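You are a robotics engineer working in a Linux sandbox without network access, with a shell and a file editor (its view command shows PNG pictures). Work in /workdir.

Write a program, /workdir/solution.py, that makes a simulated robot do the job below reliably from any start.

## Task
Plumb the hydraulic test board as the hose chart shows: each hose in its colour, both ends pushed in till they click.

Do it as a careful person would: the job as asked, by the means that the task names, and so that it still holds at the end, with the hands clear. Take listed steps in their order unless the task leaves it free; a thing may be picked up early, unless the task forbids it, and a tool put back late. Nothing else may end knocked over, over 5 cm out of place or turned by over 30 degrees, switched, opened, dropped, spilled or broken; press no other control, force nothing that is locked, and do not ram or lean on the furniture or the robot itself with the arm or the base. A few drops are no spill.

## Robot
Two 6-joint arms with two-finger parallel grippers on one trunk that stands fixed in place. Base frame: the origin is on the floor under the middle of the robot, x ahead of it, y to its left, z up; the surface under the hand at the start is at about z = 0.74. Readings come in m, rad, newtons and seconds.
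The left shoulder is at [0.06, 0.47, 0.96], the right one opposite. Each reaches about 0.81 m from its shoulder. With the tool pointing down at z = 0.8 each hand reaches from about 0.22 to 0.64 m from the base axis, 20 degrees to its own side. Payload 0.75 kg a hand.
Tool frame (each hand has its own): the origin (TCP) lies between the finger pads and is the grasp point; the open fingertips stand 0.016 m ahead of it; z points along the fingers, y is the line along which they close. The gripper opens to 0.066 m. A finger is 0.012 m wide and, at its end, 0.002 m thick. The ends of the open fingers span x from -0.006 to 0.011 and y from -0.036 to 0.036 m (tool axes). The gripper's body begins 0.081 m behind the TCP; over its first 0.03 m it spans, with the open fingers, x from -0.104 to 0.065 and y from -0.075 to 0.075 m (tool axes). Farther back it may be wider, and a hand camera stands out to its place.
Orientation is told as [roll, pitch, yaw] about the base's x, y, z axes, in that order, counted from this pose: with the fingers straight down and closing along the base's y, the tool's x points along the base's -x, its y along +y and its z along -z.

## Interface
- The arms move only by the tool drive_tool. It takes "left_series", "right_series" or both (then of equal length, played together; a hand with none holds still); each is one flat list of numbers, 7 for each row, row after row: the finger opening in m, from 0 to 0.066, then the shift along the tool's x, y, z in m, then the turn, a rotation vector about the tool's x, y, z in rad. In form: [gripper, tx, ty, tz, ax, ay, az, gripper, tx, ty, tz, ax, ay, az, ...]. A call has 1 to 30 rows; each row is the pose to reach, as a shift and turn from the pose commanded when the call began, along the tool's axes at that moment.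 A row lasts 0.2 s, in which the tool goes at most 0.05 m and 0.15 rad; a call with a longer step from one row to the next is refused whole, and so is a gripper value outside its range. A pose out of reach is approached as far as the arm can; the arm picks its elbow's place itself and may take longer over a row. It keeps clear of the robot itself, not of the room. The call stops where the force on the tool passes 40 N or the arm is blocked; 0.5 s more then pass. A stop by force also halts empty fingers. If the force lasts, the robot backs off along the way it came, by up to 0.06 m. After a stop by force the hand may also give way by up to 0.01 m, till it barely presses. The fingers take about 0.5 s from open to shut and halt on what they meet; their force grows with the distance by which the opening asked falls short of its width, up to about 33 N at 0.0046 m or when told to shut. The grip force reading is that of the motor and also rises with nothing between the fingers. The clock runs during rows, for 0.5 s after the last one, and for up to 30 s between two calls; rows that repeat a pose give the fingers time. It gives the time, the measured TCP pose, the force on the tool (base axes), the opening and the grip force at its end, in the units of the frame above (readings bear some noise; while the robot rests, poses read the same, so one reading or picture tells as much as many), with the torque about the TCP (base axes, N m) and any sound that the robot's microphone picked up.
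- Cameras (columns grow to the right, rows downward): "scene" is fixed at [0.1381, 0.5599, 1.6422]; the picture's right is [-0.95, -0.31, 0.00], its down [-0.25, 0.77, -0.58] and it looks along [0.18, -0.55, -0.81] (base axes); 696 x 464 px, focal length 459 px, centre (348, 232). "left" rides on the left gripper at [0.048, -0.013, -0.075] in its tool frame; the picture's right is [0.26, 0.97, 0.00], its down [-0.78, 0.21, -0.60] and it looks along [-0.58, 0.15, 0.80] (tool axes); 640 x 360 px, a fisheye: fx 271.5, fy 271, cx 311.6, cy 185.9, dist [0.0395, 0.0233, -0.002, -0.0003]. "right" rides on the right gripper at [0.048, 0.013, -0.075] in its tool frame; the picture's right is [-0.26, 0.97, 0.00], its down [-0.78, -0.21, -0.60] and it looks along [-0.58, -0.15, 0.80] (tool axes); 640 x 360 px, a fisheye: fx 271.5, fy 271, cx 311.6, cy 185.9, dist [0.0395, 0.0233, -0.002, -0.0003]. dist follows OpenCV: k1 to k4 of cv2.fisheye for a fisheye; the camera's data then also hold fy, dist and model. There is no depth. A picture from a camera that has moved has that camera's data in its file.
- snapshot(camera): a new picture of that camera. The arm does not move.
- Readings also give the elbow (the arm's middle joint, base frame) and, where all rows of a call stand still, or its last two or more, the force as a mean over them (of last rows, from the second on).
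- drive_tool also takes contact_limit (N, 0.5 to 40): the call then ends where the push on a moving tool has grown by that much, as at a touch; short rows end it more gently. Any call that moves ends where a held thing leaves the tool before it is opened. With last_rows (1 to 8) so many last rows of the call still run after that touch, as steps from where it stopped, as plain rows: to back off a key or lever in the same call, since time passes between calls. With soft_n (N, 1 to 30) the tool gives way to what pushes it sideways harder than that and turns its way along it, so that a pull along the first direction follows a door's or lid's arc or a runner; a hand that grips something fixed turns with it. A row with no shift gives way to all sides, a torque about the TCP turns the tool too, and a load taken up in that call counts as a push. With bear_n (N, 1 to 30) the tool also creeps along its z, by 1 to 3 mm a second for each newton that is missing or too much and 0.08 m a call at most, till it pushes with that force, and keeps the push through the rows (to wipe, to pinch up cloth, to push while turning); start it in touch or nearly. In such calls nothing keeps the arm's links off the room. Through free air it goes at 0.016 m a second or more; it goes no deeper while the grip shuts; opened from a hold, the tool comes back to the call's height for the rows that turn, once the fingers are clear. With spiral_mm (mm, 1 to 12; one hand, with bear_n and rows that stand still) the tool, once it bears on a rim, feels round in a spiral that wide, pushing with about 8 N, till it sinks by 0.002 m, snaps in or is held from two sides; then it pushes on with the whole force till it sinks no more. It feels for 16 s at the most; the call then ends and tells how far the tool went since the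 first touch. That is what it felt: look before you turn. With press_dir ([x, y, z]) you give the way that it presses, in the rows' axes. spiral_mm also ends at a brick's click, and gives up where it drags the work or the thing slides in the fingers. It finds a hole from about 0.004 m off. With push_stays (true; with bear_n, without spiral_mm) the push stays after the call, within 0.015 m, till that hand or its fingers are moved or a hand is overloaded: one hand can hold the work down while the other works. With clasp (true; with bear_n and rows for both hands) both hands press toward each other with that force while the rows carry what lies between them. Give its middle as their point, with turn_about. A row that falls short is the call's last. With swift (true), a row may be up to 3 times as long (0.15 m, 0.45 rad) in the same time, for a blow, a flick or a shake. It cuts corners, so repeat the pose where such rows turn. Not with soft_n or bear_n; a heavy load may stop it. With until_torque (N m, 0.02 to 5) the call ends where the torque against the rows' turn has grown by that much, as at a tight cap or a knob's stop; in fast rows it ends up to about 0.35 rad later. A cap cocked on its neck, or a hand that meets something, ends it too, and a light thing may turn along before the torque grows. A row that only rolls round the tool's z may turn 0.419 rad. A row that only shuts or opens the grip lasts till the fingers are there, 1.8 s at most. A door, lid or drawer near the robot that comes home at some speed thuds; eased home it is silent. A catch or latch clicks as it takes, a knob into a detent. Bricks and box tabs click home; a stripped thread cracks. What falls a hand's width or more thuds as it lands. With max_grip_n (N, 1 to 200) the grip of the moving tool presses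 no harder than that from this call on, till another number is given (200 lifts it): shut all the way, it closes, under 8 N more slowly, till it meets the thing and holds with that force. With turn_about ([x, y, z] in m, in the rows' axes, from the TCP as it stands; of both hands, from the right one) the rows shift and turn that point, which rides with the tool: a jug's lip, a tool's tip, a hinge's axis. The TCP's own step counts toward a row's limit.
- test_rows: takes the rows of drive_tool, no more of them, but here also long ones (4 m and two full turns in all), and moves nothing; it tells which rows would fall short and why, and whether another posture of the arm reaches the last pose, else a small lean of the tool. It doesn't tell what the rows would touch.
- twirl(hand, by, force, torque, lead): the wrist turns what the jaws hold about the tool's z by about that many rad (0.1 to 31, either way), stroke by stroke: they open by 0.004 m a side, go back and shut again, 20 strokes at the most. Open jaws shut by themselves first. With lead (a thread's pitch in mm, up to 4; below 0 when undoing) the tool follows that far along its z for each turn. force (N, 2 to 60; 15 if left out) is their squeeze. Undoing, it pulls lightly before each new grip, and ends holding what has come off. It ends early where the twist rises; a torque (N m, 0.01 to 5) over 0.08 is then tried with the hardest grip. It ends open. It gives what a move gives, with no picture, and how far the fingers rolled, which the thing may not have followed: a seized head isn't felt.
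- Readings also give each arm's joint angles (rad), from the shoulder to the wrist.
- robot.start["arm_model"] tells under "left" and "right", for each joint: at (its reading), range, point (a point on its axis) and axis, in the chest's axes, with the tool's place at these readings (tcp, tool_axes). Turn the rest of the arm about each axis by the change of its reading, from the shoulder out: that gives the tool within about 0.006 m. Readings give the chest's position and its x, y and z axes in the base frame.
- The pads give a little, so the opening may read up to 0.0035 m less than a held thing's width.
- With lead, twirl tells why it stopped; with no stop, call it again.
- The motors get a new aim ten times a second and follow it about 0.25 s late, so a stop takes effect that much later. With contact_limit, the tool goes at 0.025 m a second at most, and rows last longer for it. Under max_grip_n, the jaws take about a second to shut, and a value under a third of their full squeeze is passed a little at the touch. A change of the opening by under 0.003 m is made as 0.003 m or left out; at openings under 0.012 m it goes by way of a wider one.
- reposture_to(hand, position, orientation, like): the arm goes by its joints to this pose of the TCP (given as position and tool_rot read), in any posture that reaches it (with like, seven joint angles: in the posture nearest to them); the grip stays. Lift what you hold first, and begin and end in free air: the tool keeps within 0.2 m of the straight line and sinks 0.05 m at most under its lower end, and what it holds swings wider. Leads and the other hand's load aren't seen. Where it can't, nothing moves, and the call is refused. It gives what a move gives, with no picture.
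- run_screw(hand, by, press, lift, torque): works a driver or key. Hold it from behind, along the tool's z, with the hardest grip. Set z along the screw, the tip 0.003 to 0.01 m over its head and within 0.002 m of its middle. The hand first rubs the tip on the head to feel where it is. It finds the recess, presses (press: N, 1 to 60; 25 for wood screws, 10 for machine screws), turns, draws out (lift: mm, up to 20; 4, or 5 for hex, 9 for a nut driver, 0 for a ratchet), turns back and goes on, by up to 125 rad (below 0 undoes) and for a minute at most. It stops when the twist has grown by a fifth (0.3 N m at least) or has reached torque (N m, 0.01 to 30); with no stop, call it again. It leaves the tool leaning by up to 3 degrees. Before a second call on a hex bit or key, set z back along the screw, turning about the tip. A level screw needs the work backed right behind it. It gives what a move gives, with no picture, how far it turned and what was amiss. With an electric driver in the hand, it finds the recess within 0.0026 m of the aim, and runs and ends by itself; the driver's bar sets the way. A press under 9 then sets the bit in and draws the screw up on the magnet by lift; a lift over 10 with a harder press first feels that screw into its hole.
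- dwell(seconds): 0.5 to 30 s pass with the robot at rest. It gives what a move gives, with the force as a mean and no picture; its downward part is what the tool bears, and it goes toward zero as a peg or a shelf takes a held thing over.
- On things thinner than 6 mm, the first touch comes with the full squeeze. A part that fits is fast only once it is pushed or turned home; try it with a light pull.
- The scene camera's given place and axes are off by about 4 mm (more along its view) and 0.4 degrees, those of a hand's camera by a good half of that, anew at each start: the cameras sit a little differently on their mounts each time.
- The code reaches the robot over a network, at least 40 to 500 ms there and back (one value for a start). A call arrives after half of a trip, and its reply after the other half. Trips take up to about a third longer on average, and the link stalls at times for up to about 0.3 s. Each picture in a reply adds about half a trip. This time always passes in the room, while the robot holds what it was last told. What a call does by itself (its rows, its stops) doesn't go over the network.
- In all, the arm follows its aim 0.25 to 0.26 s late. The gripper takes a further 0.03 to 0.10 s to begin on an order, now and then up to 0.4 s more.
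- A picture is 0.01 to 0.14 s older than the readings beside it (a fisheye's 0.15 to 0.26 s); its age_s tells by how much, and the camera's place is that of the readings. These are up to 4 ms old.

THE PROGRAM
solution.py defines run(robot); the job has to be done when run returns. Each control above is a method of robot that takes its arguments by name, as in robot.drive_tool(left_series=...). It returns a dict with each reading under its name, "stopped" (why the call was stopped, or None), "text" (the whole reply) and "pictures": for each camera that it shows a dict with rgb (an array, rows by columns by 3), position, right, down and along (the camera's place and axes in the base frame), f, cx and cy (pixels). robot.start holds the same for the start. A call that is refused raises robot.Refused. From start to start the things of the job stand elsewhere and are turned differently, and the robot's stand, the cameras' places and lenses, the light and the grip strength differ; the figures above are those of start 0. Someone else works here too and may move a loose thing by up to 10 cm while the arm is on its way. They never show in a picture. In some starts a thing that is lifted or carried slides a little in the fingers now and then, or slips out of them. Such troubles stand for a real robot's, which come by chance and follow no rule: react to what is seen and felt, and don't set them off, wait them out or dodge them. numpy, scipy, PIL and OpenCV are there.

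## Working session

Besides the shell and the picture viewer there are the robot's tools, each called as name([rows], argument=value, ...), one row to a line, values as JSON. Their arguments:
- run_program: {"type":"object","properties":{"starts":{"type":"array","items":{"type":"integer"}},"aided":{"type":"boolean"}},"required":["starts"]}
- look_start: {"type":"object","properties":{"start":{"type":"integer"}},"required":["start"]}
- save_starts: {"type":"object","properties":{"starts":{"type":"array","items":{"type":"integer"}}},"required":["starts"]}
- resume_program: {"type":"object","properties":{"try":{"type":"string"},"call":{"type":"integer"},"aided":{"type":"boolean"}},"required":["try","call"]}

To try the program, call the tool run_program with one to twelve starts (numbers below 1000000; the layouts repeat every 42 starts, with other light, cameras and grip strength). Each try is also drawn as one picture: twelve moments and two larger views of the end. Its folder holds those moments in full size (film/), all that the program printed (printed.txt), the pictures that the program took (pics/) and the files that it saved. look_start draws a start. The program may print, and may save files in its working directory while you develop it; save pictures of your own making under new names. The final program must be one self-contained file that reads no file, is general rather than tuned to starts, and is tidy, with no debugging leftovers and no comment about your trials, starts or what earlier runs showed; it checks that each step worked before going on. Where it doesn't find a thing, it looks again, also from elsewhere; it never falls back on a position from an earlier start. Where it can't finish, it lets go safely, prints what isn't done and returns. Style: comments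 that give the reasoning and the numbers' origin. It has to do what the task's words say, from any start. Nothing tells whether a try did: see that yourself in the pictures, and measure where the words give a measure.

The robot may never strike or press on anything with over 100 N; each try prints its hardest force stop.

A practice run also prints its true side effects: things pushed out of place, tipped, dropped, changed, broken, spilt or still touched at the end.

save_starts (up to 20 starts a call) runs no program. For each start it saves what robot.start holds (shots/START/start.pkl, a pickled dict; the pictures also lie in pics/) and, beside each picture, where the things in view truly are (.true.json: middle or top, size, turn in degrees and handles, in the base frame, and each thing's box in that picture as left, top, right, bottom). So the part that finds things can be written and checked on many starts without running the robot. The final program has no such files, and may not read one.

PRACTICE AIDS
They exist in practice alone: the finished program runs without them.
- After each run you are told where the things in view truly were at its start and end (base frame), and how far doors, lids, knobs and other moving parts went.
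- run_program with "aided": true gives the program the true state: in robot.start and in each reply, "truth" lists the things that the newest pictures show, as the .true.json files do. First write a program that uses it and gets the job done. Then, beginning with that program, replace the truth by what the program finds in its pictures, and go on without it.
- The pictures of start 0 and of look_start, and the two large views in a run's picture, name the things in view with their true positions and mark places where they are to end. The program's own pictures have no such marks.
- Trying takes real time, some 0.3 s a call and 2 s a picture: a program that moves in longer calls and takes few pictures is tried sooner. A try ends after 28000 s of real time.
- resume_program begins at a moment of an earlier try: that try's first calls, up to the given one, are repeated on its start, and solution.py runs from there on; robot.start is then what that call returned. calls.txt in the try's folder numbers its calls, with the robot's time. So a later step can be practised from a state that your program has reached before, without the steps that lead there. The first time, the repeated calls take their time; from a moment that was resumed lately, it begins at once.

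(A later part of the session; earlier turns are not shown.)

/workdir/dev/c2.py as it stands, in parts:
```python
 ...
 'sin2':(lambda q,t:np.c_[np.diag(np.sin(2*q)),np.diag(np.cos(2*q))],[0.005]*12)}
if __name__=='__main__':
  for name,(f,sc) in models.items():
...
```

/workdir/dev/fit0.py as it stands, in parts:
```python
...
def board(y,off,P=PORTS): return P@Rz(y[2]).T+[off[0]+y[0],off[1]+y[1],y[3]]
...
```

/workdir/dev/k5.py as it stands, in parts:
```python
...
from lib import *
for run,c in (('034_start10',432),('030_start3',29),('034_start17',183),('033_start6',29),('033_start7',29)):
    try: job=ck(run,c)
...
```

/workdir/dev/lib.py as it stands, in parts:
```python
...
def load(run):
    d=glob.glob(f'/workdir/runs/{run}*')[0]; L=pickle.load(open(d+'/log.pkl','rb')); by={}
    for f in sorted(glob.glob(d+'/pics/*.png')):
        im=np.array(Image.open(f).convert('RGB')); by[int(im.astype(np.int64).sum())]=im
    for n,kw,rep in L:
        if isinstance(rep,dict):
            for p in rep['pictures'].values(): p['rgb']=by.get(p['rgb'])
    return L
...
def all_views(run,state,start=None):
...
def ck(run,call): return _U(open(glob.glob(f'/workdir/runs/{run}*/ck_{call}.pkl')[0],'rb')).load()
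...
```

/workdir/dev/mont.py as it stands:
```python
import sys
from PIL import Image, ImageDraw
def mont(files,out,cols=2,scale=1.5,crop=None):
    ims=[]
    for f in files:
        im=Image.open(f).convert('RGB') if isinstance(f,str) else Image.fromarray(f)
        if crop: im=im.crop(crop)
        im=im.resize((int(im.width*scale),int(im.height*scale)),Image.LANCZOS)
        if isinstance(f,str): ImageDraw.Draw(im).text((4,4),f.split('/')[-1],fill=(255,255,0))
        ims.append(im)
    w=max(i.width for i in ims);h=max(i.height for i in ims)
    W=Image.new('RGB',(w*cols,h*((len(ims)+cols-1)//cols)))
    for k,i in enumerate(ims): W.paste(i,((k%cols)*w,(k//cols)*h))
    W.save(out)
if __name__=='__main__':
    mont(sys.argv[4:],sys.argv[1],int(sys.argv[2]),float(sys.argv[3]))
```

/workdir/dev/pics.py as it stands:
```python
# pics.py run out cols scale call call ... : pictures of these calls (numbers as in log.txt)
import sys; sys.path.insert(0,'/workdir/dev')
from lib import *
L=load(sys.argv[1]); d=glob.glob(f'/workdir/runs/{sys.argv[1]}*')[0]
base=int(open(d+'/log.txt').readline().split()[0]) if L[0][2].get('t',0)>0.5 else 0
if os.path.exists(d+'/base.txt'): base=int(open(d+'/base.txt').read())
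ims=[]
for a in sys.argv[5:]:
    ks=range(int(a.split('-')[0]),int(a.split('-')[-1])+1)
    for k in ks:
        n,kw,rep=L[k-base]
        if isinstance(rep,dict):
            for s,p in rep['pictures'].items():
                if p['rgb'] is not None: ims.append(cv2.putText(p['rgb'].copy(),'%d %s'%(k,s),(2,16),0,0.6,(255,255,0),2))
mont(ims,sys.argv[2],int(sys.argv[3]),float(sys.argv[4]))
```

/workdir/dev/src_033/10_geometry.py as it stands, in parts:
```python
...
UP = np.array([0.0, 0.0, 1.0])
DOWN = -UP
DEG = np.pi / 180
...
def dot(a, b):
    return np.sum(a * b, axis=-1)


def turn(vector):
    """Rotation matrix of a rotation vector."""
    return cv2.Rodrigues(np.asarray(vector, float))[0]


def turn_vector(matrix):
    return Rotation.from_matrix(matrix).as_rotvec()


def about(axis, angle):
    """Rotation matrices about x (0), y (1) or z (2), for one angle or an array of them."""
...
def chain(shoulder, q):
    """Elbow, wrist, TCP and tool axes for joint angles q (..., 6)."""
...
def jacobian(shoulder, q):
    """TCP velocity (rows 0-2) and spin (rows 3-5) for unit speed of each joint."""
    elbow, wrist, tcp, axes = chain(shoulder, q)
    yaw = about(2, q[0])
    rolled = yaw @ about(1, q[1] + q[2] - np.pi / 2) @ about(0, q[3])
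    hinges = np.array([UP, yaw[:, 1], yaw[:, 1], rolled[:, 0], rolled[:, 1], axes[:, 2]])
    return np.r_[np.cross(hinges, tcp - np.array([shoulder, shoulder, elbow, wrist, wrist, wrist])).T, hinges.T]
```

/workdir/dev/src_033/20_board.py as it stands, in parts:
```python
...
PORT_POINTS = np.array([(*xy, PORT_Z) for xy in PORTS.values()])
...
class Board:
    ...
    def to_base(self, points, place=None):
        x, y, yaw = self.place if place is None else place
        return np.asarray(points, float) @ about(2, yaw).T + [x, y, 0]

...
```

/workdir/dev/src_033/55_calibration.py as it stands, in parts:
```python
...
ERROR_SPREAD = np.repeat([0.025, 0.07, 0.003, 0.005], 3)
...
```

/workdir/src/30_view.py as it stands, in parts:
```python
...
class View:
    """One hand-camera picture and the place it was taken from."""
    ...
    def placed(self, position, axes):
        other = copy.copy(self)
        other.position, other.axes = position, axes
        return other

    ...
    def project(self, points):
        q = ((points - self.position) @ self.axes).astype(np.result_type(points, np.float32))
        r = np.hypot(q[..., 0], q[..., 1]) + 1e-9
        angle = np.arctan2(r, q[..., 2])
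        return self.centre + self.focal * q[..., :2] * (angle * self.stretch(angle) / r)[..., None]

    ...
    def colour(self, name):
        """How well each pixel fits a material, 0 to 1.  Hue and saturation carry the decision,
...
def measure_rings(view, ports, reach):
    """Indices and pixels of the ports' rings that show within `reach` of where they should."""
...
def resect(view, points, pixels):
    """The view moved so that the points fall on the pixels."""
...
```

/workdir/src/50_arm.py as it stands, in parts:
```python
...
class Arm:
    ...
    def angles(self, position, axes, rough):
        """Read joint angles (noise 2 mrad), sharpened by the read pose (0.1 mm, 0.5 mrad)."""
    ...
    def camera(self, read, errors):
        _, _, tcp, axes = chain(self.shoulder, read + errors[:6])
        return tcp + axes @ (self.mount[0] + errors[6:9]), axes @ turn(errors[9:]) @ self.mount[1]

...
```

View /workdir/v/a.png

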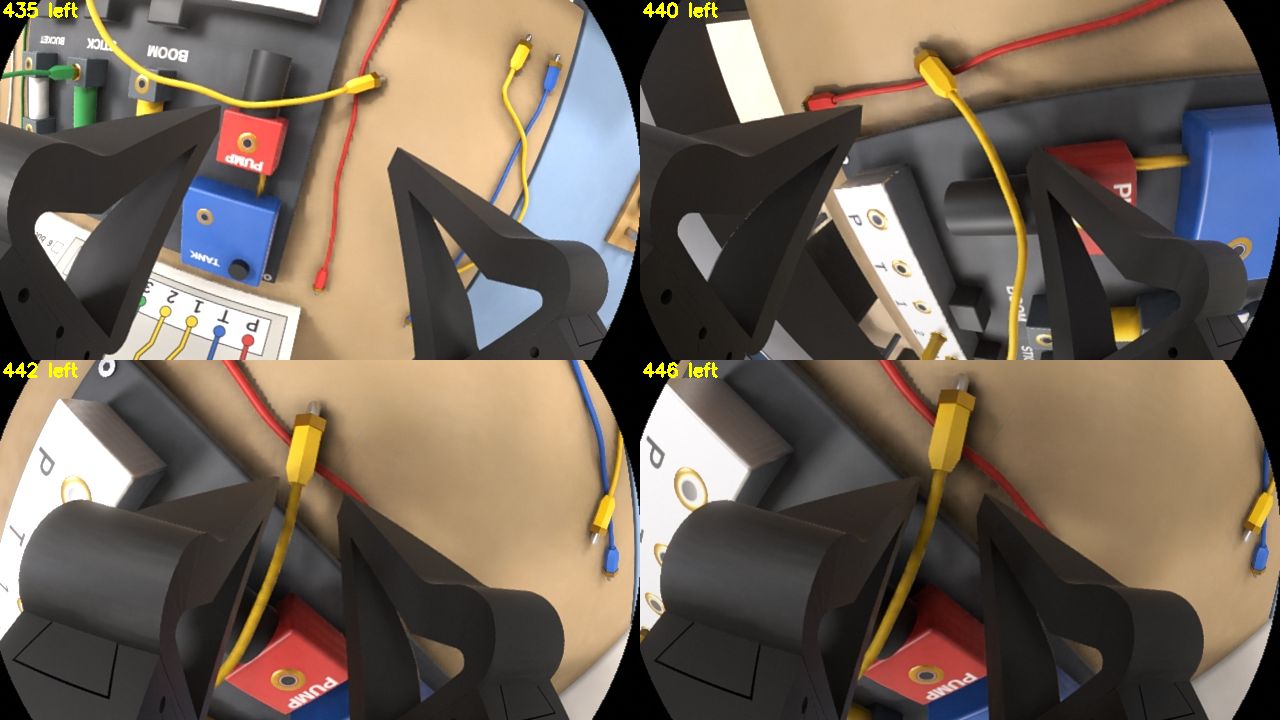

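```bash
cd /workdir; grep -E "^(3[0-5]|17[89]|18[0-4]|11[4-9]|12[0-9]|5[5-9]|6[0-9]) " runs/034_start10/log.txt | cut -c1-250; python3 dev/pics.py 034_start10 v/a.png 2 1 31 34 180 183 118 61
```

```text
31 81s  near ends blue []
31 81s  near ends green ['mid [0.324  0.3625 0.7462] az -175 dip 1 s 0.76']
31 81s  near ends red ['mid [0.2505 0.2782 0.7462] az -176 dip -0 s 0.76']
31 81s  near ends white ['mid [0.2593 0.3967 0.7464] az 180 dip -0 s 0.79']
31 81s  near ends yellow ['mid [0.2621 0.3127 0.7466] az -174 dip 0 s 0.73', 'mid [0.4284 0.33   0.746 ] az 2 dip 0 s 0.32']
34 86s  near ends blue ['mid [ 0.3841 -0.2347  0.7449] az 179 dip 1 s 0.63']
34 86s  near ends green ['mid [ 0.2704 -0.1398  0.7459] az -180 dip -0 s 0.75']
34 86s  near ends red []
34 86s  near ends white ['mid [ 0.2633 -0.1791  0.7462] az 178 dip 1 s 0.75', 'mid [ 0.3892 -0.3232  0.7459] az -176 dip -0 s 0.52', 'mid [ 0.3331 -0.3232  0.7461] az -5 dip 0 s 0.43', 'mid [ 0.4096 -0.326   0.7463] az -21 dip 1 s 0.38', 'mid [ 0.313
34 86s  near ends yellow ['mid [ 0.3262 -0.2678  0.7439] az -175 dip 1 s 0.67']
35 89s == passes [('white', 'left'), ('blue', 'right'), ('yellow', 'right')]
35 89s == give white left
55 128s == receive white right
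63 150s   close look mid [ 0.2994 -0.0257  0.785 ] az -92 dip 3 s 0.58 
65 155s   above mid [ 0.2994 -0.0259  0.7858] az -91 dip 0 s 0.57 now 0.57 LOOSE [24. 90.  0.  0.  4.] 0.0240 [ 1.07  0.72  1.39  0.03  0.99 -0.47]
68 160s   picked mid [ 0.2995 -0.0259  0.7862] az -90 dip 1 s 0.57  miss [-0.6  0.6 -0.3] theta 89.4 back 23.2 n 4.6 y -0.4 w 0.0123
114 262s   ck
114 262s == give yellow right
116 265s  near ends yellow ['mid [ 0.3288 -0.2675  0.7453] az 6 dip -0 s 0.43']
118 268s  lookout 0.0600 0.2200 ['mid [ 0.612  -0.236   0.7471] az 13 dip -11 s 0.61', 'mid [0.4103 0.0761 0.7846] az 128 dip 26 s 0.54', 'mid [0.4262 0.0616 0.8011] az 11 dip -17 s 0.54', 'mid [0.4119 0.0866 0.7772] az 158 dip 6 s 0.53', 'mid [ 0.59
123 286s   close look mid [ 0.6116 -0.2375  0.7504] az 8 dip -2 s 0.73 [true [-7.6 -7.5 -4.4] dip 0]
125 290s   above mid [ 0.6112 -0.2373  0.7505] az 8 dip -1 s 0.71 now 0.72 LOOSE [24. 52.  0.  0.  4.] 0.0240 [ 0.48  0.79  1.58 -1.15  0.24 -1.73]
128 294s   picked mid [ 0.6111 -0.2372  0.7507] az 8 dip -1 s 0.72 [true [-7.1 -7.8 -4.7] dip 0] miss [-0.3 -1.3 -1.3] theta 52.5 back 23.2 n 2.9 y 0.6 w 0.0123
178 424s   ck
180 426s  near ends blue ['mid [0.2705 0.4306 0.7455] az -179 dip -0 s 0.76']
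180 426s  near ends green ['mid [0.3265 0.3623 0.7463] az -166 dip 1 s 0.77']
180 426s  near ends red ['mid [0.2511 0.2781 0.7464] az 180 dip 0 s 0.76']
180 426s  near ends white []
180 426s  near ends yellow ['mid [0.2718 0.3908 0.7463] az 173 dip 0 s 0.73', 'mid [0.263  0.3127 0.7471] az 174 dip 1 s 0.71', 'mid [0.3783 0.4593 0.7464] az 48 dip 0 s 0.57', 'mid [0.3682 0.4506 0.7474] az 42 dip 1 s 0.55']
183 432s  near ends blue []
183 432s  near ends green ['mid [ 0.2711 -0.1394  0.7459] az -169 dip -0 s 0.76']
183 432s  near ends red []
183 432s  near ends white ['mid [ 0.2654 -0.178   0.7461] az -169 dip 0 s 0.74', 'mid [ 0.2737 -0.2677  0.7465] az -152 dip 0 s 0.56', 'mid [ 0.39   -0.3227  0.7459] az -178 dip -0 s 0.52', 'mid [ 0.3305 -0.3234  0.7462] az -6 dip 0 s 0.42', 'mid [ 0
183 432s  near ends yellow []
184 435s == passes [('white', 'left')]
184 435s == give white left
```

View /workdir/v/a.png

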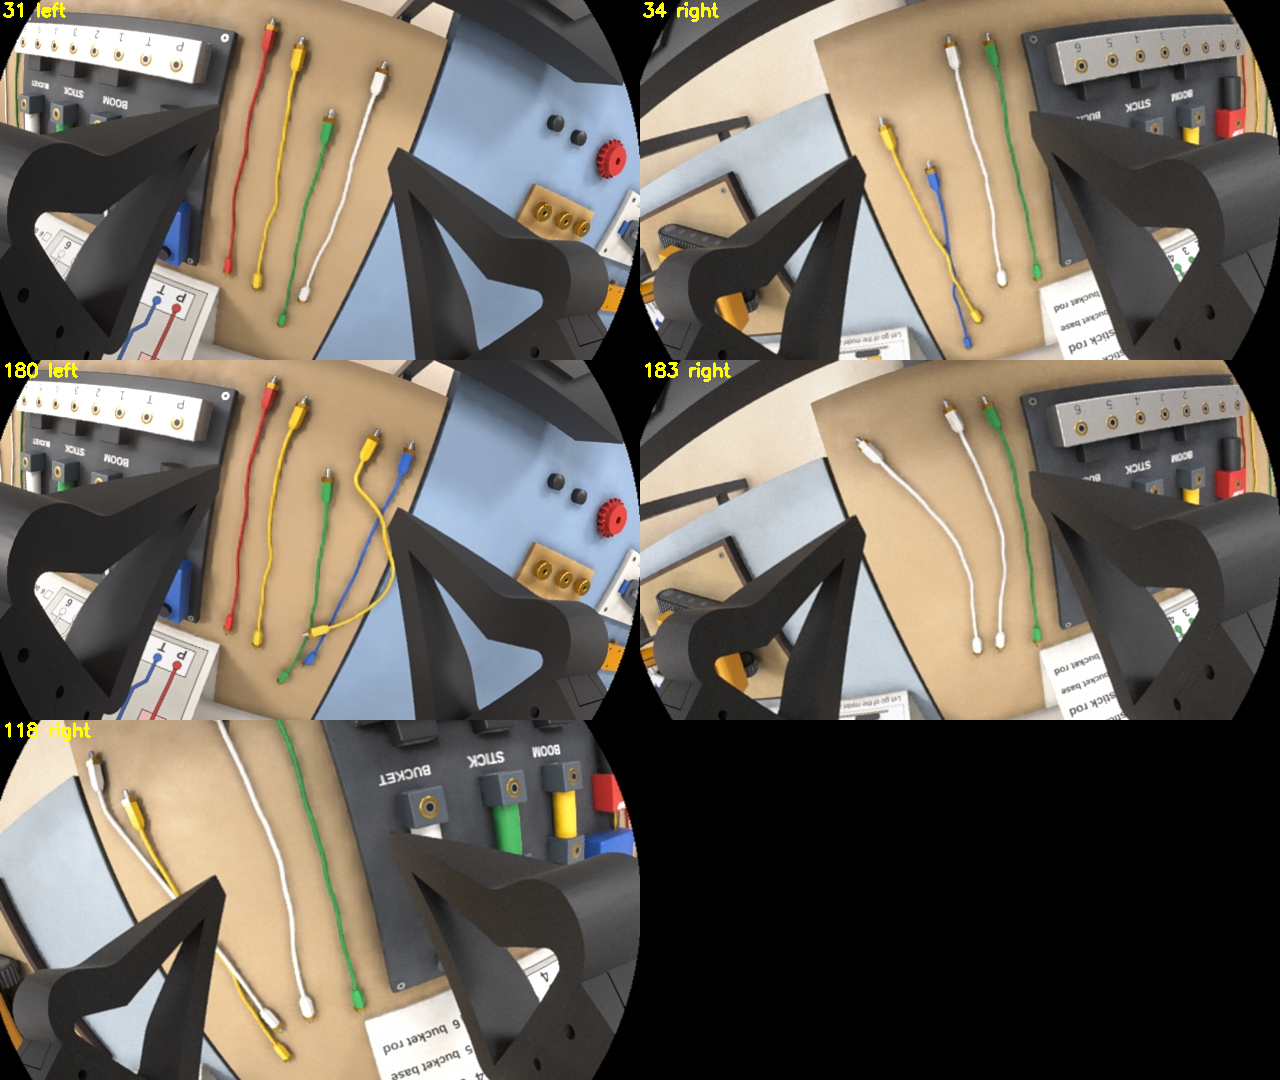

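```bash
cd /workdir/dev; cat > k6.py <<'E'
from lib import *
run,c=sys.argv[1],int(sys.argv[2])
job=ck(run,c); V=all_views(run,{'e':[h.arm.errors for h in job.hands]})
ports=job.board.to_base(PORT_POINTS)
for v in V[:int(sys.argv[3])]:
    idx,px=measure_rings(v,ports,0.009)
    if len(idx)<4: continue
    r=resect(v,ports[idx],px); idx,px=measure_rings(r,ports,0.002)
    if len(idx)<4: continue
    r=resect(v,ports[idx],px)
    m0=v.project(ports[idx])-px; m1=r.project(ports[idx])-px
    print(v.call,v.arm.side[0],len(idx),'rms %.2f -> %.2f'%(np.sqrt((m0**2).mean()),np.sqrt((m1**2).mean())),'mean',m0.mean(0).round(1),'shift',((r.position-v.position)*1000).round(1),'turn',(turn_vector(r.axes@v.axes.T)/DEG).round(2),v.angles.round(2))
E
python3 k6.py 034_start10 29 60
```

```text
0 l 13 rms 0.27 -> 0.05 mean [-0.2  0. ] shift [-0.6  1.   0.2] turn [-0.13 -0.14 -0.24] [-0.89  0.21  1.3  -0.    1.64 -0.89]
0 r 12 rms 0.36 -> 0.04 mean [0.  0.1] shift [ 2.7 -0.3  0.7] turn [-0.04  0.33  0.35] [ 0.92  0.35  1.3  -0.    1.5   0.92]
4 l 10 rms 0.75 -> 0.04 mean [ 0.3 -0.7] shift [-1.2  2.1 -0.9] turn [-0.25 -0.45 -0.27] [-1.05  0.39  1.68  0.35  1.48  0.22]
6 l 10 rms 0.54 -> 0.08 mean [-0.3  0.6] shift [-0.2  0.2 -0.2] turn [-0.13 -0.26 -0.08] [-0.69  0.35  1.91 -0.66  0.84  0.28]
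8 l 9 rms 0.69 -> 0.12 mean [-0.2  0. ] shift [ 0.3  1.7 -0.7] turn [-0.57  0.05 -0.15] [-0.9   0.38  1.79 -0.31  0.72  2.1 ]
10 l 9 rms 0.64 -> 0.06 mean [-0.8 -0.3] shift [-1.2  0.3 -0.2] turn [-0.14 -0.2  -0.02] [-0.82  0.22  2.14 -1.42  0.56  1.4 ]
12 l 11 rms 0.70 -> 0.10 mean [ 0.7 -0.4] shift [-1.2  1.  -0.6] turn [-0.17 -0.23 -0.08] [-1.31  0.49  1.68 -2.27 -0.97  1.14]
14 l 7 rms 0.99 -> 0.07 mean [0.9 0.9] shift [-0.3  1.2 -0.8] turn [-0.21 -0.4  -0.18] [-0.64  0.42  1.73 -0.12  1.31 -0.42]
17 r 11 rms 0.73 -> 0.05 mean [-0.3 -0.8] shift [ 0.1 -2.6 -0.1] turn [ 0.33 -0.02  0.2 ] [ 1.2   0.82  0.94 -0.47  1.87 -0.21]
19 r 10 rms 0.67 -> 0.08 mean [0.1 0.6] shift [ 1.2 -0.7  0.8] turn [0.1  0.25 0.26] [0.94 0.65 1.41 0.41 0.96 0.09]
21 r 9 rms 0.82 -> 0.08 mean [0.2 0.2] shift [ 1.5 -1.8 -1. ] turn [0.68 0.58 0.23] [ 1.09  0.73  1.19  0.05  0.98 -1.82]
23 r 8 rms 0.89 -> 0.04 mean [ 1.1 -0.4] shift [ 0.7 -1.5  0.3] turn [0.42 0.35 0.28] [ 1.06  0.53  1.64  1.01  0.51 -0.94]
25 r 9 rms 1.38 -> 0.07 mean [-1.7 -0.3] shift [-1.4 -1.8 -0.1] turn [ 0.39 -0.19 -0.04] [ 1.4   0.98  0.78  2.27 -1.24 -1.41]
28 r 7 rms 0.67 -> 0.03 mean [0.1 0.6] shift [ 1.8  0.5 -0. ] turn [-0.14  0.26  0.37] [0.87 0.73 1.19 0.04 1.56 0.64]
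31 l 4 rms 1.79 -> 0.01 mean [0.4 2.5] shift [2.1 1.8 0.2] turn [-0.07 -0.27 -0.23] [-0.31 -0.04  2.05 -0.19  1.34 -0.3 ]
34 r 7 rms 1.15 -> 0.02 mean [0.8 1.3] shift [5.5 0.3 1.4] turn [-0.09  0.4   0.54] [0.7  0.19 1.75 0.09 1.39 0.6 ]
60 r 4 rms 0.63 -> 0.03 mean [ 0.  -0.7] shift [ 0.4 -1.  -0.1] turn [ 0.41 -0.03  0.08] [ 1.14  0.76  1.16 -0.21  1.43 -2.51]
63 r 6 rms 0.85 -> 0.12 mean [-1.   0.1] shift [ 0.  -0.4  0.4] turn [-0.22  0.09  0.13] [ 1.14  0.7   1.28 -0.25  1.21  1.14]
65 r 4 rms 1.91 -> 0.08 mean [-2.3 -0.8] shift [ 1.3 -1.4  0.9] turn [-0.    0.2   0.23] [ 1.13  0.69  1.37 -0.14  1.09 -0.44]
67 r 4 rms 2.07 -> 0.08 mean [-2.1 -1.6] shift [ 0.7 -1.5  0.8] turn [0.01 0.17 0.24] [ 1.13  0.76  1.32 -0.17  1.11 -0.45]
77 r 6 rms 1.08 -> 0.02 mean [0.6 1.2] shift [2.2 0.  0.1] turn [ 0.05 -0.28  0.5 ] [0.7  0.2  1.76 0.09 1.38 0.6 ]
97 l 10 rms 1.58 -> 0.11 mean [ 0.3 -2. ] shift [-2.1  0.9 -0.6] turn [-0.23 -0.21 -0.19] [-1.11  0.61  1.4   0.1   1.11 -1.15]
102 l 4 rms 2.76 -> 0.01 mean [-0.9 -3.5] shift [-2.7  2.3 -0.8] turn [-0.29 -0.33 -0.23] [-1.11  0.79  1.17  0.07  1.38  0.16]
116 r 7 rms 0.99 -> 0.03 mean [0.9 0.8] shift [5.6 0.  1.3] turn [-0.01  0.46  0.62] [0.7  0.19 1.77 0.09 1.37 0.61]
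142 l 10 rms 1.68 -> 0.12 mean [ 0.5 -2.1] shift [-2.2  0.7 -0.8] turn [-0.17 -0.26 -0.17] [-1.1   0.61  1.4   0.1   1.12 -1.14]
147 l 5 rms 1.17 -> 0.05 mean [-1.4 -0.2] shift [-1.6  2.5 -0.4] turn [-0.36 -0.28 -0.27] [-1.21  0.63  1.31  0.26  1.39  1.31]
149 l 9 rms 1.03 -> 0.07 mean [-0.1 -1.3] shift [-0.9  2.3 -0.5] turn [-0.32 -0.32 -0.21] [-1.06  0.45  1.61  0.18  1.33  0.94]
151 l 7 rms 1.52 -> 0.11 mean [-0.7 -1.4] shift [-0.1  1.2 -0.8] turn [-0.41 -0.21 -0.18] [-0.83  0.78  1.26  0.06  1.15  2.18]
153 l 5 rms 1.75 -> 0.06 mean [-0.7 -2.1] shift [ 0.1  1.2 -0.5] turn [-0.39 -0.23 -0.24] [-0.95  0.72  1.42  0.35  0.98  1.98]
155 l 7 rms 0.71 -> 0.06 mean [-0.6  0.4] shift [-1.1  1.9 -0.2] turn [-0.38 -0.21 -0.25] [-1.23  0.49  1.53  0.34  1.17  1.74]
157 l 9 rms 0.97 -> 0.06 mean [ 0.3 -0.7] shift [-0.4  2.3 -0.3] turn [-0.38 -0.29 -0.23] [-1.12  0.35  1.77  0.29  1.18  1.34]
159 l 5 rms 1.24 -> 0.19 mean [0.3 1.3] shift [-2.5  1.9 -1. ] turn [-0.43 -0.47 -0.22] [-1.28  0.66  1.24  0.33  1.15  2.24]
162 l 10 rms 2.03 -> 0.08 mean [-0.5 -2.5] shift [-2.3  0.9 -1. ] turn [-0.21 -0.32 -0.15] [-1.11  0.64  1.44  0.09  1.02 -0.65]
167 l 4 rms 1.77 -> 0.02 mean [-2. -1.] shift [-2.   2.5 -0.8] turn [-0.37 -0.26 -0.17] [-1.13  0.69  1.35  0.11  1.14  1.06]
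183 r 7 rms 1.10 -> 0.03 mean [0.8 1.2] shift [ 5.2 -0.1  1.1] turn [-0.01  0.39  0.51] [0.7  0.19 1.77 0.09 1.37 0.6 ]
```

```bash
cd /workdir/dev; cat > k7.py <<'E'
from lib import *
from scipy.optimize import least_squares
def data(run,c,n):
    job=ck(run,c); V=all_views(run,{'e':[h.arm.errors for h in job.hands]}); ports=job.board.to_base(PORT_POINTS); S=[]
    for v in V[:n]:
        idx,px=measure_rings(v,ports,0.009)
        if len(idx)<4: continue
        r=resect(v,ports[idx],px); idx,px=measure_rings(r,ports,0.002)
        if len(idx)>=4: S.append((v,idx,px))
    return job,S
if __name__=='__main__':
  for run,c in (('034_start10',29),('033_start7',29),('034_start17',29)):
    job,S=data(run,c,70); x0=np.r_[job.hands[0].arm.errors,job.hands[1].arm.errors,job.board.place]
    def miss(x,S,mode):
        P=PORT_POINTS+[0,0,x[27] if 'z' in mode else 0]
        if 't' in mode: P=(P-[0,0,0.78])@turn([x[28],x[29],0]).T+[0,0,0.78]
        if 's' in mode: P=(P-[0,0,0.78])*(1+x[30])+[0,0,0.78]
        ports=job.board.to_base(P,x[24:27]); out=[]
        for v,idx,px in S:
            o=12*(v.arm.side=='right'); p,R=v.arm.camera(v.angles,x[o:o+12])
            if 'b' in mode: p=p+x[31+o//4:34+o//4]
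            out.append(v.placed(p,R).project(ports[idx])-px)
        return out
    for mode in ('','z','t','s','b','zts'):
        cal=[s for s in S if s[0].call<30]
        f=least_squares(lambda x:np.r_[np.concatenate(miss(x,cal,mode)).ravel()/0.6,x[:24]/np.tile(ERROR_SPREAD,2)/2,x[27:]/0.05],np.r_[x0,np.zeros(10)],x_scale=0.01)
        rms=lambda S:np.sqrt((np.concatenate(miss(f.x,S,mode))**2).mean())
        print(run,mode.ljust(3),'cal %.2f rest %.2f'%(rms(cal),rms([s for s in S if s[0].call>=30])),(f.x[:24]*np.tile(np.repeat([57.3,57.3,1000,57.3],3),2)).round(1),f.x[24:27],(f.x[27:]*1000).round(1))
E
python3 k7.py; python3 - <<'E'
import pickle
for k in (7,10):
    s=pickle.load(open(f'/workdir/shots/{k}/start.pkl','rb')); print(k,s['chest position'],s['chest axes'],str(s['arm_model']['left'])[:330])
E
```

```text
034_start10     cal 0.73 rest 1.55 [ 1.9 -0.3  0.4 -1.4  0.5  3.1 -2.4  2.8  1.8 -0.2 -0.1 -0.  -3.  -1.1  0.7  9.8 -2.6 -1.9 -1.3  2.5  3.3 -0.4  0.1 -0. ] [0.3068 0.0717 0.0144] [0. 0. 0. 0. 0. 0. 0. 0. 0. 0.]
034_start10 z   cal 0.71 rest 1.79 [ 1.9 -0.8  0.7 -1.4  0.5  3.1 -2.5  2.9  1.6 -0.2 -0.1 -0.  -2.9 -1.5  0.9  9.8 -2.7 -1.9 -1.4  2.5  3.4 -0.4  0.1 -0. ] [0.3065 0.0721 0.0146] [3.1 0.  0.  0.  0.  0.  0.  0.  0.  0. ]
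034_start10 t   cal 0.71 rest 1.55 [ 1.9 -0.2  0.4 -1.4  0.5  3.1 -2.4  2.9  1.7 -0.2 -0.1 -0.  -3.  -1.1  0.8  9.8 -2.6 -1.9 -1.3  2.4  3.5 -0.4  0.1 -0. ] [0.3063 0.0717 0.014 ] [ 0.  -0.2  5.8  0.   0.   0.   0.   0.   0.   0. ]
034_start10 s   cal 0.60 rest 1.60 [ 1.6 -0.2  0.6 -1.5  0.4  3.  -2.5  2.1  2.5 -0.4 -0.2  0.  -2.8 -1.2  1.   9.9 -2.8 -1.8 -1.5  3.   4.3 -0.3  0.  -0. ] [0.304  0.0714 0.0138] [  0.   -0.    0.  -12.1   0.    0.    0.    0.    0.    0. ]
034_start10 b   cal 0.31 rest 0.56 [ 1.8 -0.3  0.1 -1.5  0.3  2.7 -2.   1.8  3.4 -0.4 -0.1  0.  -2.  -1.3  0.7 10.  -2.7 -1.6 -0.9  3.2  4.5 -0.2  0.  -0. ] [0.3025 0.073  0.0217] [ 0.  -0.  -0.  -0.  -4.8  4.9  0.   4.8 -4.9 -1.3]
034_start10 zts cal 0.55 rest 1.98 [ 1.6 -0.8  0.9 -1.6  0.4  3.  -2.6  2.2  2.4 -0.3 -0.2  0.  -2.7 -1.7  1.3 10.  -2.8 -1.8 -1.7  3.   4.5 -0.4  0.1 -0. ] [0.3031 0.0718 0.0137] [  3.5  -0.3   2.9 -12.7   0.    0.    0.    0.    0.    0. ]
7 [-0.0, -0.0, 0.96] [[1.0, 0.0, 0.0], [0.0, 1.0, 0.0], [0.0, 0.0, 1.0]] {'at': [1.07442, 0.40317, 0.0, 1.04737, 0.00157, 1.7078, 1.06901], 'range': [[-3.05433, 3.05433], [-1.81514, 1.22173], [0.0, 0.0], [0.03491, 3.10669], [-3.05433, 3.05433], [-1.8326, 2.19911], [-3.05433, 3.05433]], 'point': [[0.06, 0.47, -0.0481], [0.06, 0.47, 0.0], [0.06, 0.47, 0.0], [0.1421, 0.3183, 0.2526], [0.2367, 0.1438, 0.
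10 [-0.0, 0.0, 0.9601] [[1.0, 0.0, 0.0], [0.0, 1.0, 0.0], [0.0, 0.0, 1.0]] {'at': [0.89326, 0.2152, 0.0, 1.30184, 0.00122, 1.64061, 0.88872], 'range': [[-3.05433, 3.05433], [-1.81514, 1.22173], [0.0, 0.0], [0.03491, 3.10669], [-3.05433, 3.05433], [-1.8326, 2.19911], [-3.05433, 3.05433]], 'point': [[0.06, 0.47, -0.048], [0.06, 0.47, 0.0], [0.06, 0.47, 0.0], [0.1366, 0.3748, 0.2804], [0.2618, 0.2192, 0.2Traceback (most recent call last):
  File "/workdir/dev/k7.py", line 13, in <module>
    job,S=data(run,c,70); x0=np.r_[job.hands[0].arm.errors,job.hands[1].arm.errors,job.board.place]
          ~~~~^^^^^^^^^^
  File "/workdir/dev/k7.py", line 4, in data
    job=ck(run,c); V=all_views(run,{'e':[h.arm.errors for h in job.hands]}); ports=job.board.to_base(PORT_POINTS); S=[]
  File "/workdir/dev/lib.py", line 38, in ck
    def ck(run,call): return _U(open(glob.glob(f'/workdir/runs/{run}*/ck_{call}.pkl')[0],'rb')).load()
                                     ~~~~~~~~~~~~~~~~~~~~~~~~~~~~~~~~~~~~~~~~~~~~~~~~^^^
IndexError: list index out of range
```

```bash
cd /workdir/dev; cat > k8.py <<'E'
from k7 import *
D={}
for run in ('034_start10','033_start7','033_start6','034_start17','030_start1','030_start2','030_start3'):
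    c=sorted(int(f.split('ck_')[1][:-4]) for f in glob.glob(f'/workdir/runs/{run}/ck_*'))[0]
    job,S=data(run,c,200)
    for v,_,_ in S: v.rgb=v.free=v.maps=None; v.truth=None
    D[run]=(np.r_[job.hands[0].arm.errors,job.hands[1].arm.errors,job.board.place],[(v.call,v.arm.side,v.angles,v.arm.mount,v.arm.shoulder,v.focal,v.centre,v.lens,i,p) for v,i,p in S],c)
pickle.dump(D,open('/workdir/v/cal.pkl','wb'))
E
python3 k8.py; cat > k9.py <<'E'
from lib import *
from scipy.optimize import least_squares
D=pickle.load(open('/workdir/v/cal.pkl','rb'))
def grav(sh,q):
    e,w,p,R=chain(sh,q); J=jacobian(sh,q); yaw=about(2,q[0]); rolled=yaw@about(1,q[1]+q[2]-np.pi/2)@about(0,q[3])
    H=np.array([UP,yaw[:,1],yaw[:,1],rolled[:,0],rolled[:,1],R[:,2]]); O=np.array([sh,sh,e,w,w,w]); t=np.zeros(6)
    for m,c,n in ((1.5,(sh+e)/2,2),(1.2,(e+w)/2,3),(1.2,w+0.07*R[:,2],6)):
        t[:n]+=dot(H,np.cross(c-O,m*9.8*DOWN))[:n]
    return t
N=27
def miss(x,S,mode):
    ports=Board().to_base(PORT_POINTS,x[24:27]); out=[]
    for call,side,q,mount,sh,f,c,lens,idx,px,g in S:
        r=side=='right'; e=x[12*r:12*r+12]; y=x[N+12*r:N+12*r+12]; qq=q+e[:6]
        if 'g' in mode: qq=qq+g*np.r_[0,y[3:7],0]*[1,0.2,0.3,1,1,1]
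        if 'k' in mode: qq=qq+(q-[(-0.9,0.9)[r],0.5,1.5,0,1,0])*y[6:12]
        _,_,tcp,R=chain(sh+(y[:3] if 'b' in mode else 0)+(y[:3]*[1,1,0] if 'x' in mode else 0),qq)
        v=View.__new__(View); v.focal,v.centre,v.lens=f,c,lens; v.position=tcp+R@(mount[0]+e[6:9]); v.axes=R@turn(e[9:])@mount[1]
        out.append(v.project(ports[idx])-px)
    return out
for run,(x0,S,c) in D.items():
    S=[(*s,grav(s[4],s[2])) for s in S]; cal=[s for s in S if s[0]<=c]; rest=[s for s in S if s[0]>c]
    for mode,fitall in (('',0),('x',0),('b',0),('g',0),('xg',0),('k',0),('x',1),('g',1),('xg',1)):
        T=S[::2] if fitall else cal
        f=least_squares(lambda x:np.r_[np.concatenate(miss(x,T,mode)).ravel()/0.3,x[:24]/np.tile(ERROR_SPREAD,2),x[N:]/0.005],np.r_[x0,np.zeros(24)],x_scale=0.01,max_nfev=6)
        rms=lambda S:np.sqrt((np.concatenate(miss(f.x,S,mode))**2).mean())
        y=(f.x[N:]*1000).reshape(2,12)[:,:7].round(1)
        print(run,mode.ljust(3),fitall,'cal %.2f rest %.2f'%(rms(cal),rms(rest)),y[0],y[1],flush=True)
E
timeout 550 python3 k9.py
```

```text
034_start10     0 cal 0.73 rest 1.56 [0. 0. 0. 0. 0. 0. 0.] [0. 0. 0. 0. 0. 0. 0.]
034_start10 x   0 cal 0.31 rest 0.89 [-0.9  4.9  0.   0.  -0.  -0.   0. ] [ 0.9 -4.9  0.   0.   0.   0.   0. ]
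034_start10 b   0 cal 0.31 rest 0.97 [-0.9  5.   0.   0.   0.  -0.  -0. ] [ 0.9 -5.  -1.3  0.   0.   0.   0. ]
034_start10 g   0 cal 0.58 rest 1.75 [ 0.  -0.  -0.   2.7 -0.   9.2 -4.8] [ 0.   0.  -0.   2.8 11.1 13.7 -9.5]
034_start10 xg  0 cal 0.26 rest 1.04 [-0.8  5.6 -0.  -1.1  1.9 -1.7 -3.4] [ 0.8 -5.6  0.  -5.   5.8 -1.2 -0. ]
034_start10 k   0 cal 0.44 rest 2.03 [ 0.   0.   0.   0.   0.  -0.  11.9] [ 0.   0.   0.  -0.   0.   0.   6.1]
034_start10 x   1 cal 0.55 rest 0.43 [-1.  5.  0.  0. -0.  0. -0.] [ 1. -5.  0.  0.  0.  0.  0.]
034_start10 g   1 cal 1.07 rest 0.78 [ 0.   0.  -0.   4.9 -2.9  7.6  6. ] [ -0.    0.   -0.   16.6 -15.8   7.2   7.7]
034_start10 xg  1 cal 0.55 rest 0.35 [-0.9  5.1 -0.   1.2 -0.3 -2.  -0.2] [ 0.9 -5.1 -0.  -0.1  7.3 -8.7  1.4]
033_start7     0 cal 0.40 rest 0.93 [0. 0. 0. 0. 0. 0. 0.] [0. 0. 0. 0. 0. 0. 0.]
033_start7 x   0 cal 0.39 rest 0.95 [-0.1 -0.6  0.   0.   0.   0.  -0. ] [0.1 0.6 0.  0.  0.  0.  0. ]
033_start7 b   0 cal 0.37 rest 0.76 [-0.1 -0.6  2.1  0.  -0.  -0.  -0. ] [0.1 0.6 2.6 0.  0.  0.  0. ]
033_start7 g   0 cal 0.35 rest 0.88 [-0.   0.   0.   0.6  5.2 -5.3 -3.4] [ 0.   0.  -0.   2.3  7.9 -9.5 -1.8]
033_start7 xg  0 cal 0.34 rest 0.97 [-0.1 -0.9 -0.   1.3  6.9 -4.3 -4.4] [ 0.1  0.9 -0.   3.6  8.5 -7.6 -3.1]
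033_start7 k   0 cal 0.35 rest 0.64 [ 0.  -0.  -0.  -0.   0.   0.  -0.9] [-0.   0.  -0.  -0.  -0.  -0.  -1.4]
033_start7 x   1 cal 0.48 rest 0.70 [-0.1 -0.5 -0.  -0.   0.   0.  -0. ] [0.1 0.5 0.  0.  0.  0.  0. ]
033_start7 g   1 cal 0.76 rest 0.81 [ 0.   0.   0.   1.3 -1.4 -1.9  0.1] [ -0.    0.   -0.    1.9  16.2 -13.1 -16.8]
033_start7 xg  1 cal 0.64 rest 0.65 [-0.  -0.7 -0.   1.6 -2.  -1.4  0.4] [  0.    0.7  -0.    3.5  11.6 -10.8 -17.5]
033_start6     0 cal 0.20 rest 0.58 [0. 0. 0. 0. 0. 0. 0.] [0. 0. 0. 0. 0. 0. 0.]
033_start6 x   0 cal 0.20 rest 0.58 [ 1.5 -0.1  0.   0.  -0.  -0.   0. ] [-1.5  0.1  0.   0.   0.   0.   0. ]
033_start6 b   0 cal 0.15 rest 0.56 [ 1.5 -0.2 -0.4  0.   0.   0.   0. ] [-1.5  0.2 -3.   0.   0.   0.   0. ]
033_start6 g   0 cal 0.16 rest 0.64 [-0.  -0.   0.   0.  -0.5  0.2 -1.6] [ 0.   0.   0.  -2.6 -4.   0.6  2.9]
033_start6 xg  0 cal 0.15 rest 0.68 [ 1.5  0.4 -0.  -0.4 -1.  -0.5 -1.2] [-1.5 -0.4 -0.  -2.9 -4.3 -0.1  3.1]
033_start6 k   0 cal 0.15 rest 0.56 [ 0. -0.  0.  0.  0. -0.  1.] [ 0.  -0.  -0.   0.   0.  -0.  -0.7]
033_start6 x   1 cal 0.32 rest 0.32 [ 1.5  0.1 -0.   0.   0.  -0.  -0. ] [-1.5 -0.1  0.   0.   0.   0.   0. ]
033_start6 g   1 cal 0.25 rest 0.24 [ 0.   0.  -0.   0.4  0.9 -0.2 -1.2] [-0.   0.   0.  -1.7 -2.2  2.6  2.7]
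033_start6 xg  1 cal 0.30 rest 0.24 [ 1.4  0.3  0.   0.3  1.  -0.6 -1.3] [-1.4 -0.3  0.  -3.1  0.1  1.4  3.1]
034_start17     0 cal 0.18 rest 0.32 [0. 0. 0. 0. 0. 0. 0.] [0. 0. 0. 0. 0. 0. 0.]
034_start17 x   0 cal 0.17 rest 0.32 [ 0.9 -0.2 -0.   0.   0.   0.   0. ] [-0.9  0.2  0.   0.   0.   0.   0. ]
034_start17 b   0 cal 0.17 rest 0.31 [ 0.9 -0.2  0.8 -0.  -0.  -0.   0. ] [-0.9  0.2 -0.8  0.   0.   0.   0. ]
034_start17 g   0 cal 0.14 rest 0.34 [ 0.   0.  -0.   0.8 -0.3 -0.1  4.1] [ 0.  -0.  -0.  -1.4  2.4  0.6 -3.4]
034_start17 xg  0 cal 0.14 rest 0.33 [ 0.9 -0.2  0.   0.9 -0.2 -0.   4. ] [-0.9  0.2  0.  -1.1  2.7  0.8 -3.6]
034_start17 k   0 cal 0.14 rest 0.49 [-0.  -0.  -0.  -0.   0.   0.  -0.1] [ 0.  -0.  -0.  -0.  -0.  -0.   2.2]
034_start17 x   1 cal 0.29 rest 0.34 [ 1.   0.1  0.   0.  -0.  -0.   0. ] [-1.  -0.1  0.   0.   0.   0.   0. ]
034_start17 g   1 cal 0.27 rest 0.29 [ 0.  -0.  -0.  -0.2  2.3 -2.4 -0.6] [-0.   0.   0.  -1.8 -0.1 -2.4 -6. ]
034_start17 xg  1 cal 0.27 rest 0.30 [ 1.   0.1  0.  -0.2  2.2 -2.4 -0.7] [-1.  -0.1  0.  -2.   0.6 -2.4 -6.2]
030_start1     0 cal 0.22 rest 0.68 [0. 0. 0. 0. 0. 0. 0.] [0. 0. 0. 0. 0. 0. 0.]
030_start1 x   0 cal 0.22 rest 0.65 [-0.3  0.3  0.  -0.  -0.   0.   0. ] [ 0.3 -0.3  0.   0.   0.   0.   0. ]
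030_start1 b   0 cal 0.20 rest 0.60 [-0.3  0.3  0.8 -0.  -0.   0.  -0. ] [ 0.3 -0.3 -2.5  0.   0.   0.   0. ]
030_start1 g   0 cal 0.20 rest 1.00 [-0.  -0.   0.   0.1  8.2 -1.8 -5.8] [-0.  -0.   0.  -1.4  1.5 -1.4  0.7]
030_start1 xg  0 cal 0.19 rest 0.82 [-0.3  0.6 -0.  -0.2  6.9 -2.5 -5.2] [ 0.3 -0.6 -0.  -2.5  1.3 -2.4  2.1]
030_start1 k   0 cal 0.19 rest 0.69 [ 0. -0. -0. -0.  0.  0.  3.] [ 0.   0.   0.  -0.   0.  -0.  -2.4]
030_start1 x   1 cal 0.81 rest 0.45 [-0.2  1.5 -0.   0.  -0.   0.  -0. ] [ 0.2 -1.5  0.   0.   0.   0.   0. ]
030_start1 g   1 cal 0.97 rest 0.49 [ 0.   0.  -0.   1.7 -2.9 -3.4 -1.1] [-0.   0.   0.  -4.  -0.   4.   6.4]
030_start1 xg  1 cal 0.70 rest 0.48 [-0.2  1.7  0.   1.6 -2.7 -3.6 -1.2] [ 0.2 -1.7 -0.  -3.  -0.4 -0.4 -1.2]
030_start2     0 cal 0.19 rest 0.56 [0. 0. 0. 0. 0. 0. 0.] [0. 0. 0. 0. 0. 0. 0.]
030_start2 x   0 cal 0.18 rest 0.52 [-1.2 -0.6  0.   0.  -0.   0.   0. ] [1.2 0.6 0.  0.  0.  0.  0. ]
030_start2 b   0 cal 0.18 rest 0.52 [-1.2 -0.6 -0.6 -0.   0.  -0.  -0. ] [1.2 0.6 0.1 0.  0.  0.  0. ]
030_start2 g   0 cal 0.16 rest 0.41 [ 0.  -0.  -0.  -1.  -3.   2.3  2.7] [ 0.   0.   0.  -0.2  0.4 -4.8  0.8]
030_start2 xg  0 cal 0.16 rest 0.41 [-1.1 -0.3 -0.  -0.7 -3.   3.   2.3] [ 1.1  0.3 -0.   0.1  0.2 -4.3  0.6]
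030_start2 k   0 cal 0.17 rest 0.60 [-0.   0.   0.  -0.  -0.   0.  -1.6] [-0.  -0.  -0.  -0.  -0.   0.  -0.6]
030_start2 x   1 cal 0.41 rest 0.22 [-1.1 -0.3 -0.  -0.   0.  -0.   0. ] [1.1 0.3 0.  0.  0.  0.  0. ]
030_start2 g   1 cal 0.43 rest 0.26 [ 0.  -0.   0.  -0.3 -1.3 -2.3  1.2] [-0.  -0.   0.   0.8  0.3 -6.  -0.2]
030_start2 xg  1 cal 0.46 rest 0.26 [-1.1  0.1 -0.  -0.5 -1.  -2.8  1.2] [ 1.1 -0.1 -0.   0.6  0.5 -6.1 -0.1]
030_start3     0 cal 0.20 rest 0.97 [0. 0. 0. 0. 0. 0. 0.] [0. 0. 0. 0. 0. 0. 0.]
030_start3 x   0 cal 0.20 rest 1.01 [-0.7 -0.5  0.   0.   0.   0.   0. ] [0.7 0.5 0.  0.  0.  0.  0. ]
030_start3 b   0 cal 0.19 rest 1.02 [-0.7 -0.5 -0.3  0.  -0.  -0.   0. ] [ 0.7  0.5 -1.   0.   0.   0.   0. ]
030_start3 g   0 cal 0.13 rest 1.86 [-0.  -0.   0.  -0.  -6.1 -1.  -3. ] [ 0.   0.  -0.  -1.2  2.2 -2.3 -3. ]
030_start3 xg  0 cal 0.13 rest 1.85 [-0.7 -0.1 -0.   0.  -6.  -0.9 -3.1] [ 0.7  0.1 -0.  -1.1  2.3 -2.2 -3.1]
030_start3 k   0 cal 0.16 rest 1.91 [-0.   0.  -0.  -0.  -0.   0.   0.7] [ 0.  -0.   0.  -0.   0.   0.   0.4]
030_start3 x   1 cal 0.35 rest 0.56 [-0.7  0.2  0.   0.  -0.   0.  -0. ] [ 0.7 -0.2  0.   0.   0.   0.   0. ]
030_start3 g   1 cal 0.38 rest 0.47 [ 0.  -0.  -0.  -1.   2.9 -5.3 -4.3] [ 0.   0.  -0.  -1.8  0.  -0.5  2.1]
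030_start3 xg  1 cal 0.30 rest 0.47 [-0.7  0.7 -0.  -1.   2.9 -5.4 -4.3] [ 0.7 -0.7 -0.  -1.5 -0.2 -2.3 -0.9]
```

```bash
cd /workdir/dev; cat > k10.py <<'E'
from lib import *
job=ck('034_start10',29); V={v.call:v for v in all_views('034_start10',{'e':[h.arm.errors for h in job.hands]})}
ims=[]
for call,col,mid in ((116,'yellow',[0.3288,-0.2675,0.7453]),(183,'white',[0.2737,-0.2677,0.7465]),(34,'blue',[0.3841,-0.2347,0.7449]),(63,'white',[0.2994,-0.0257,0.785]),(147,'yellow',[0.3055,0.0461,0.79])):
    v=V[call]; v.gains=job.hands[v.arm.side=='right'].arm.gains; c=v.project(np.array(mid)).astype(int); h=26 if call not in(63,147) else 52
    cut=lambda im:cv2.resize(cv2.getRectSubPix(im,(2*h,2*h),(float(c[0]),float(c[1]))),(312,312),interpolation=cv2.INTER_NEAREST)
    g=lambda m:np.repeat((255*cut(m)).astype(np.uint8)[...,None],3,2)
    ims+=[cut(v.rgb),g(v.colour(col)),g(v.colour('brass')),g(v.colour('steel'))]
mont(ims,'/workdir/v/a.png',4,1)
E
python3 k10.py
```

```text
(no output)
```

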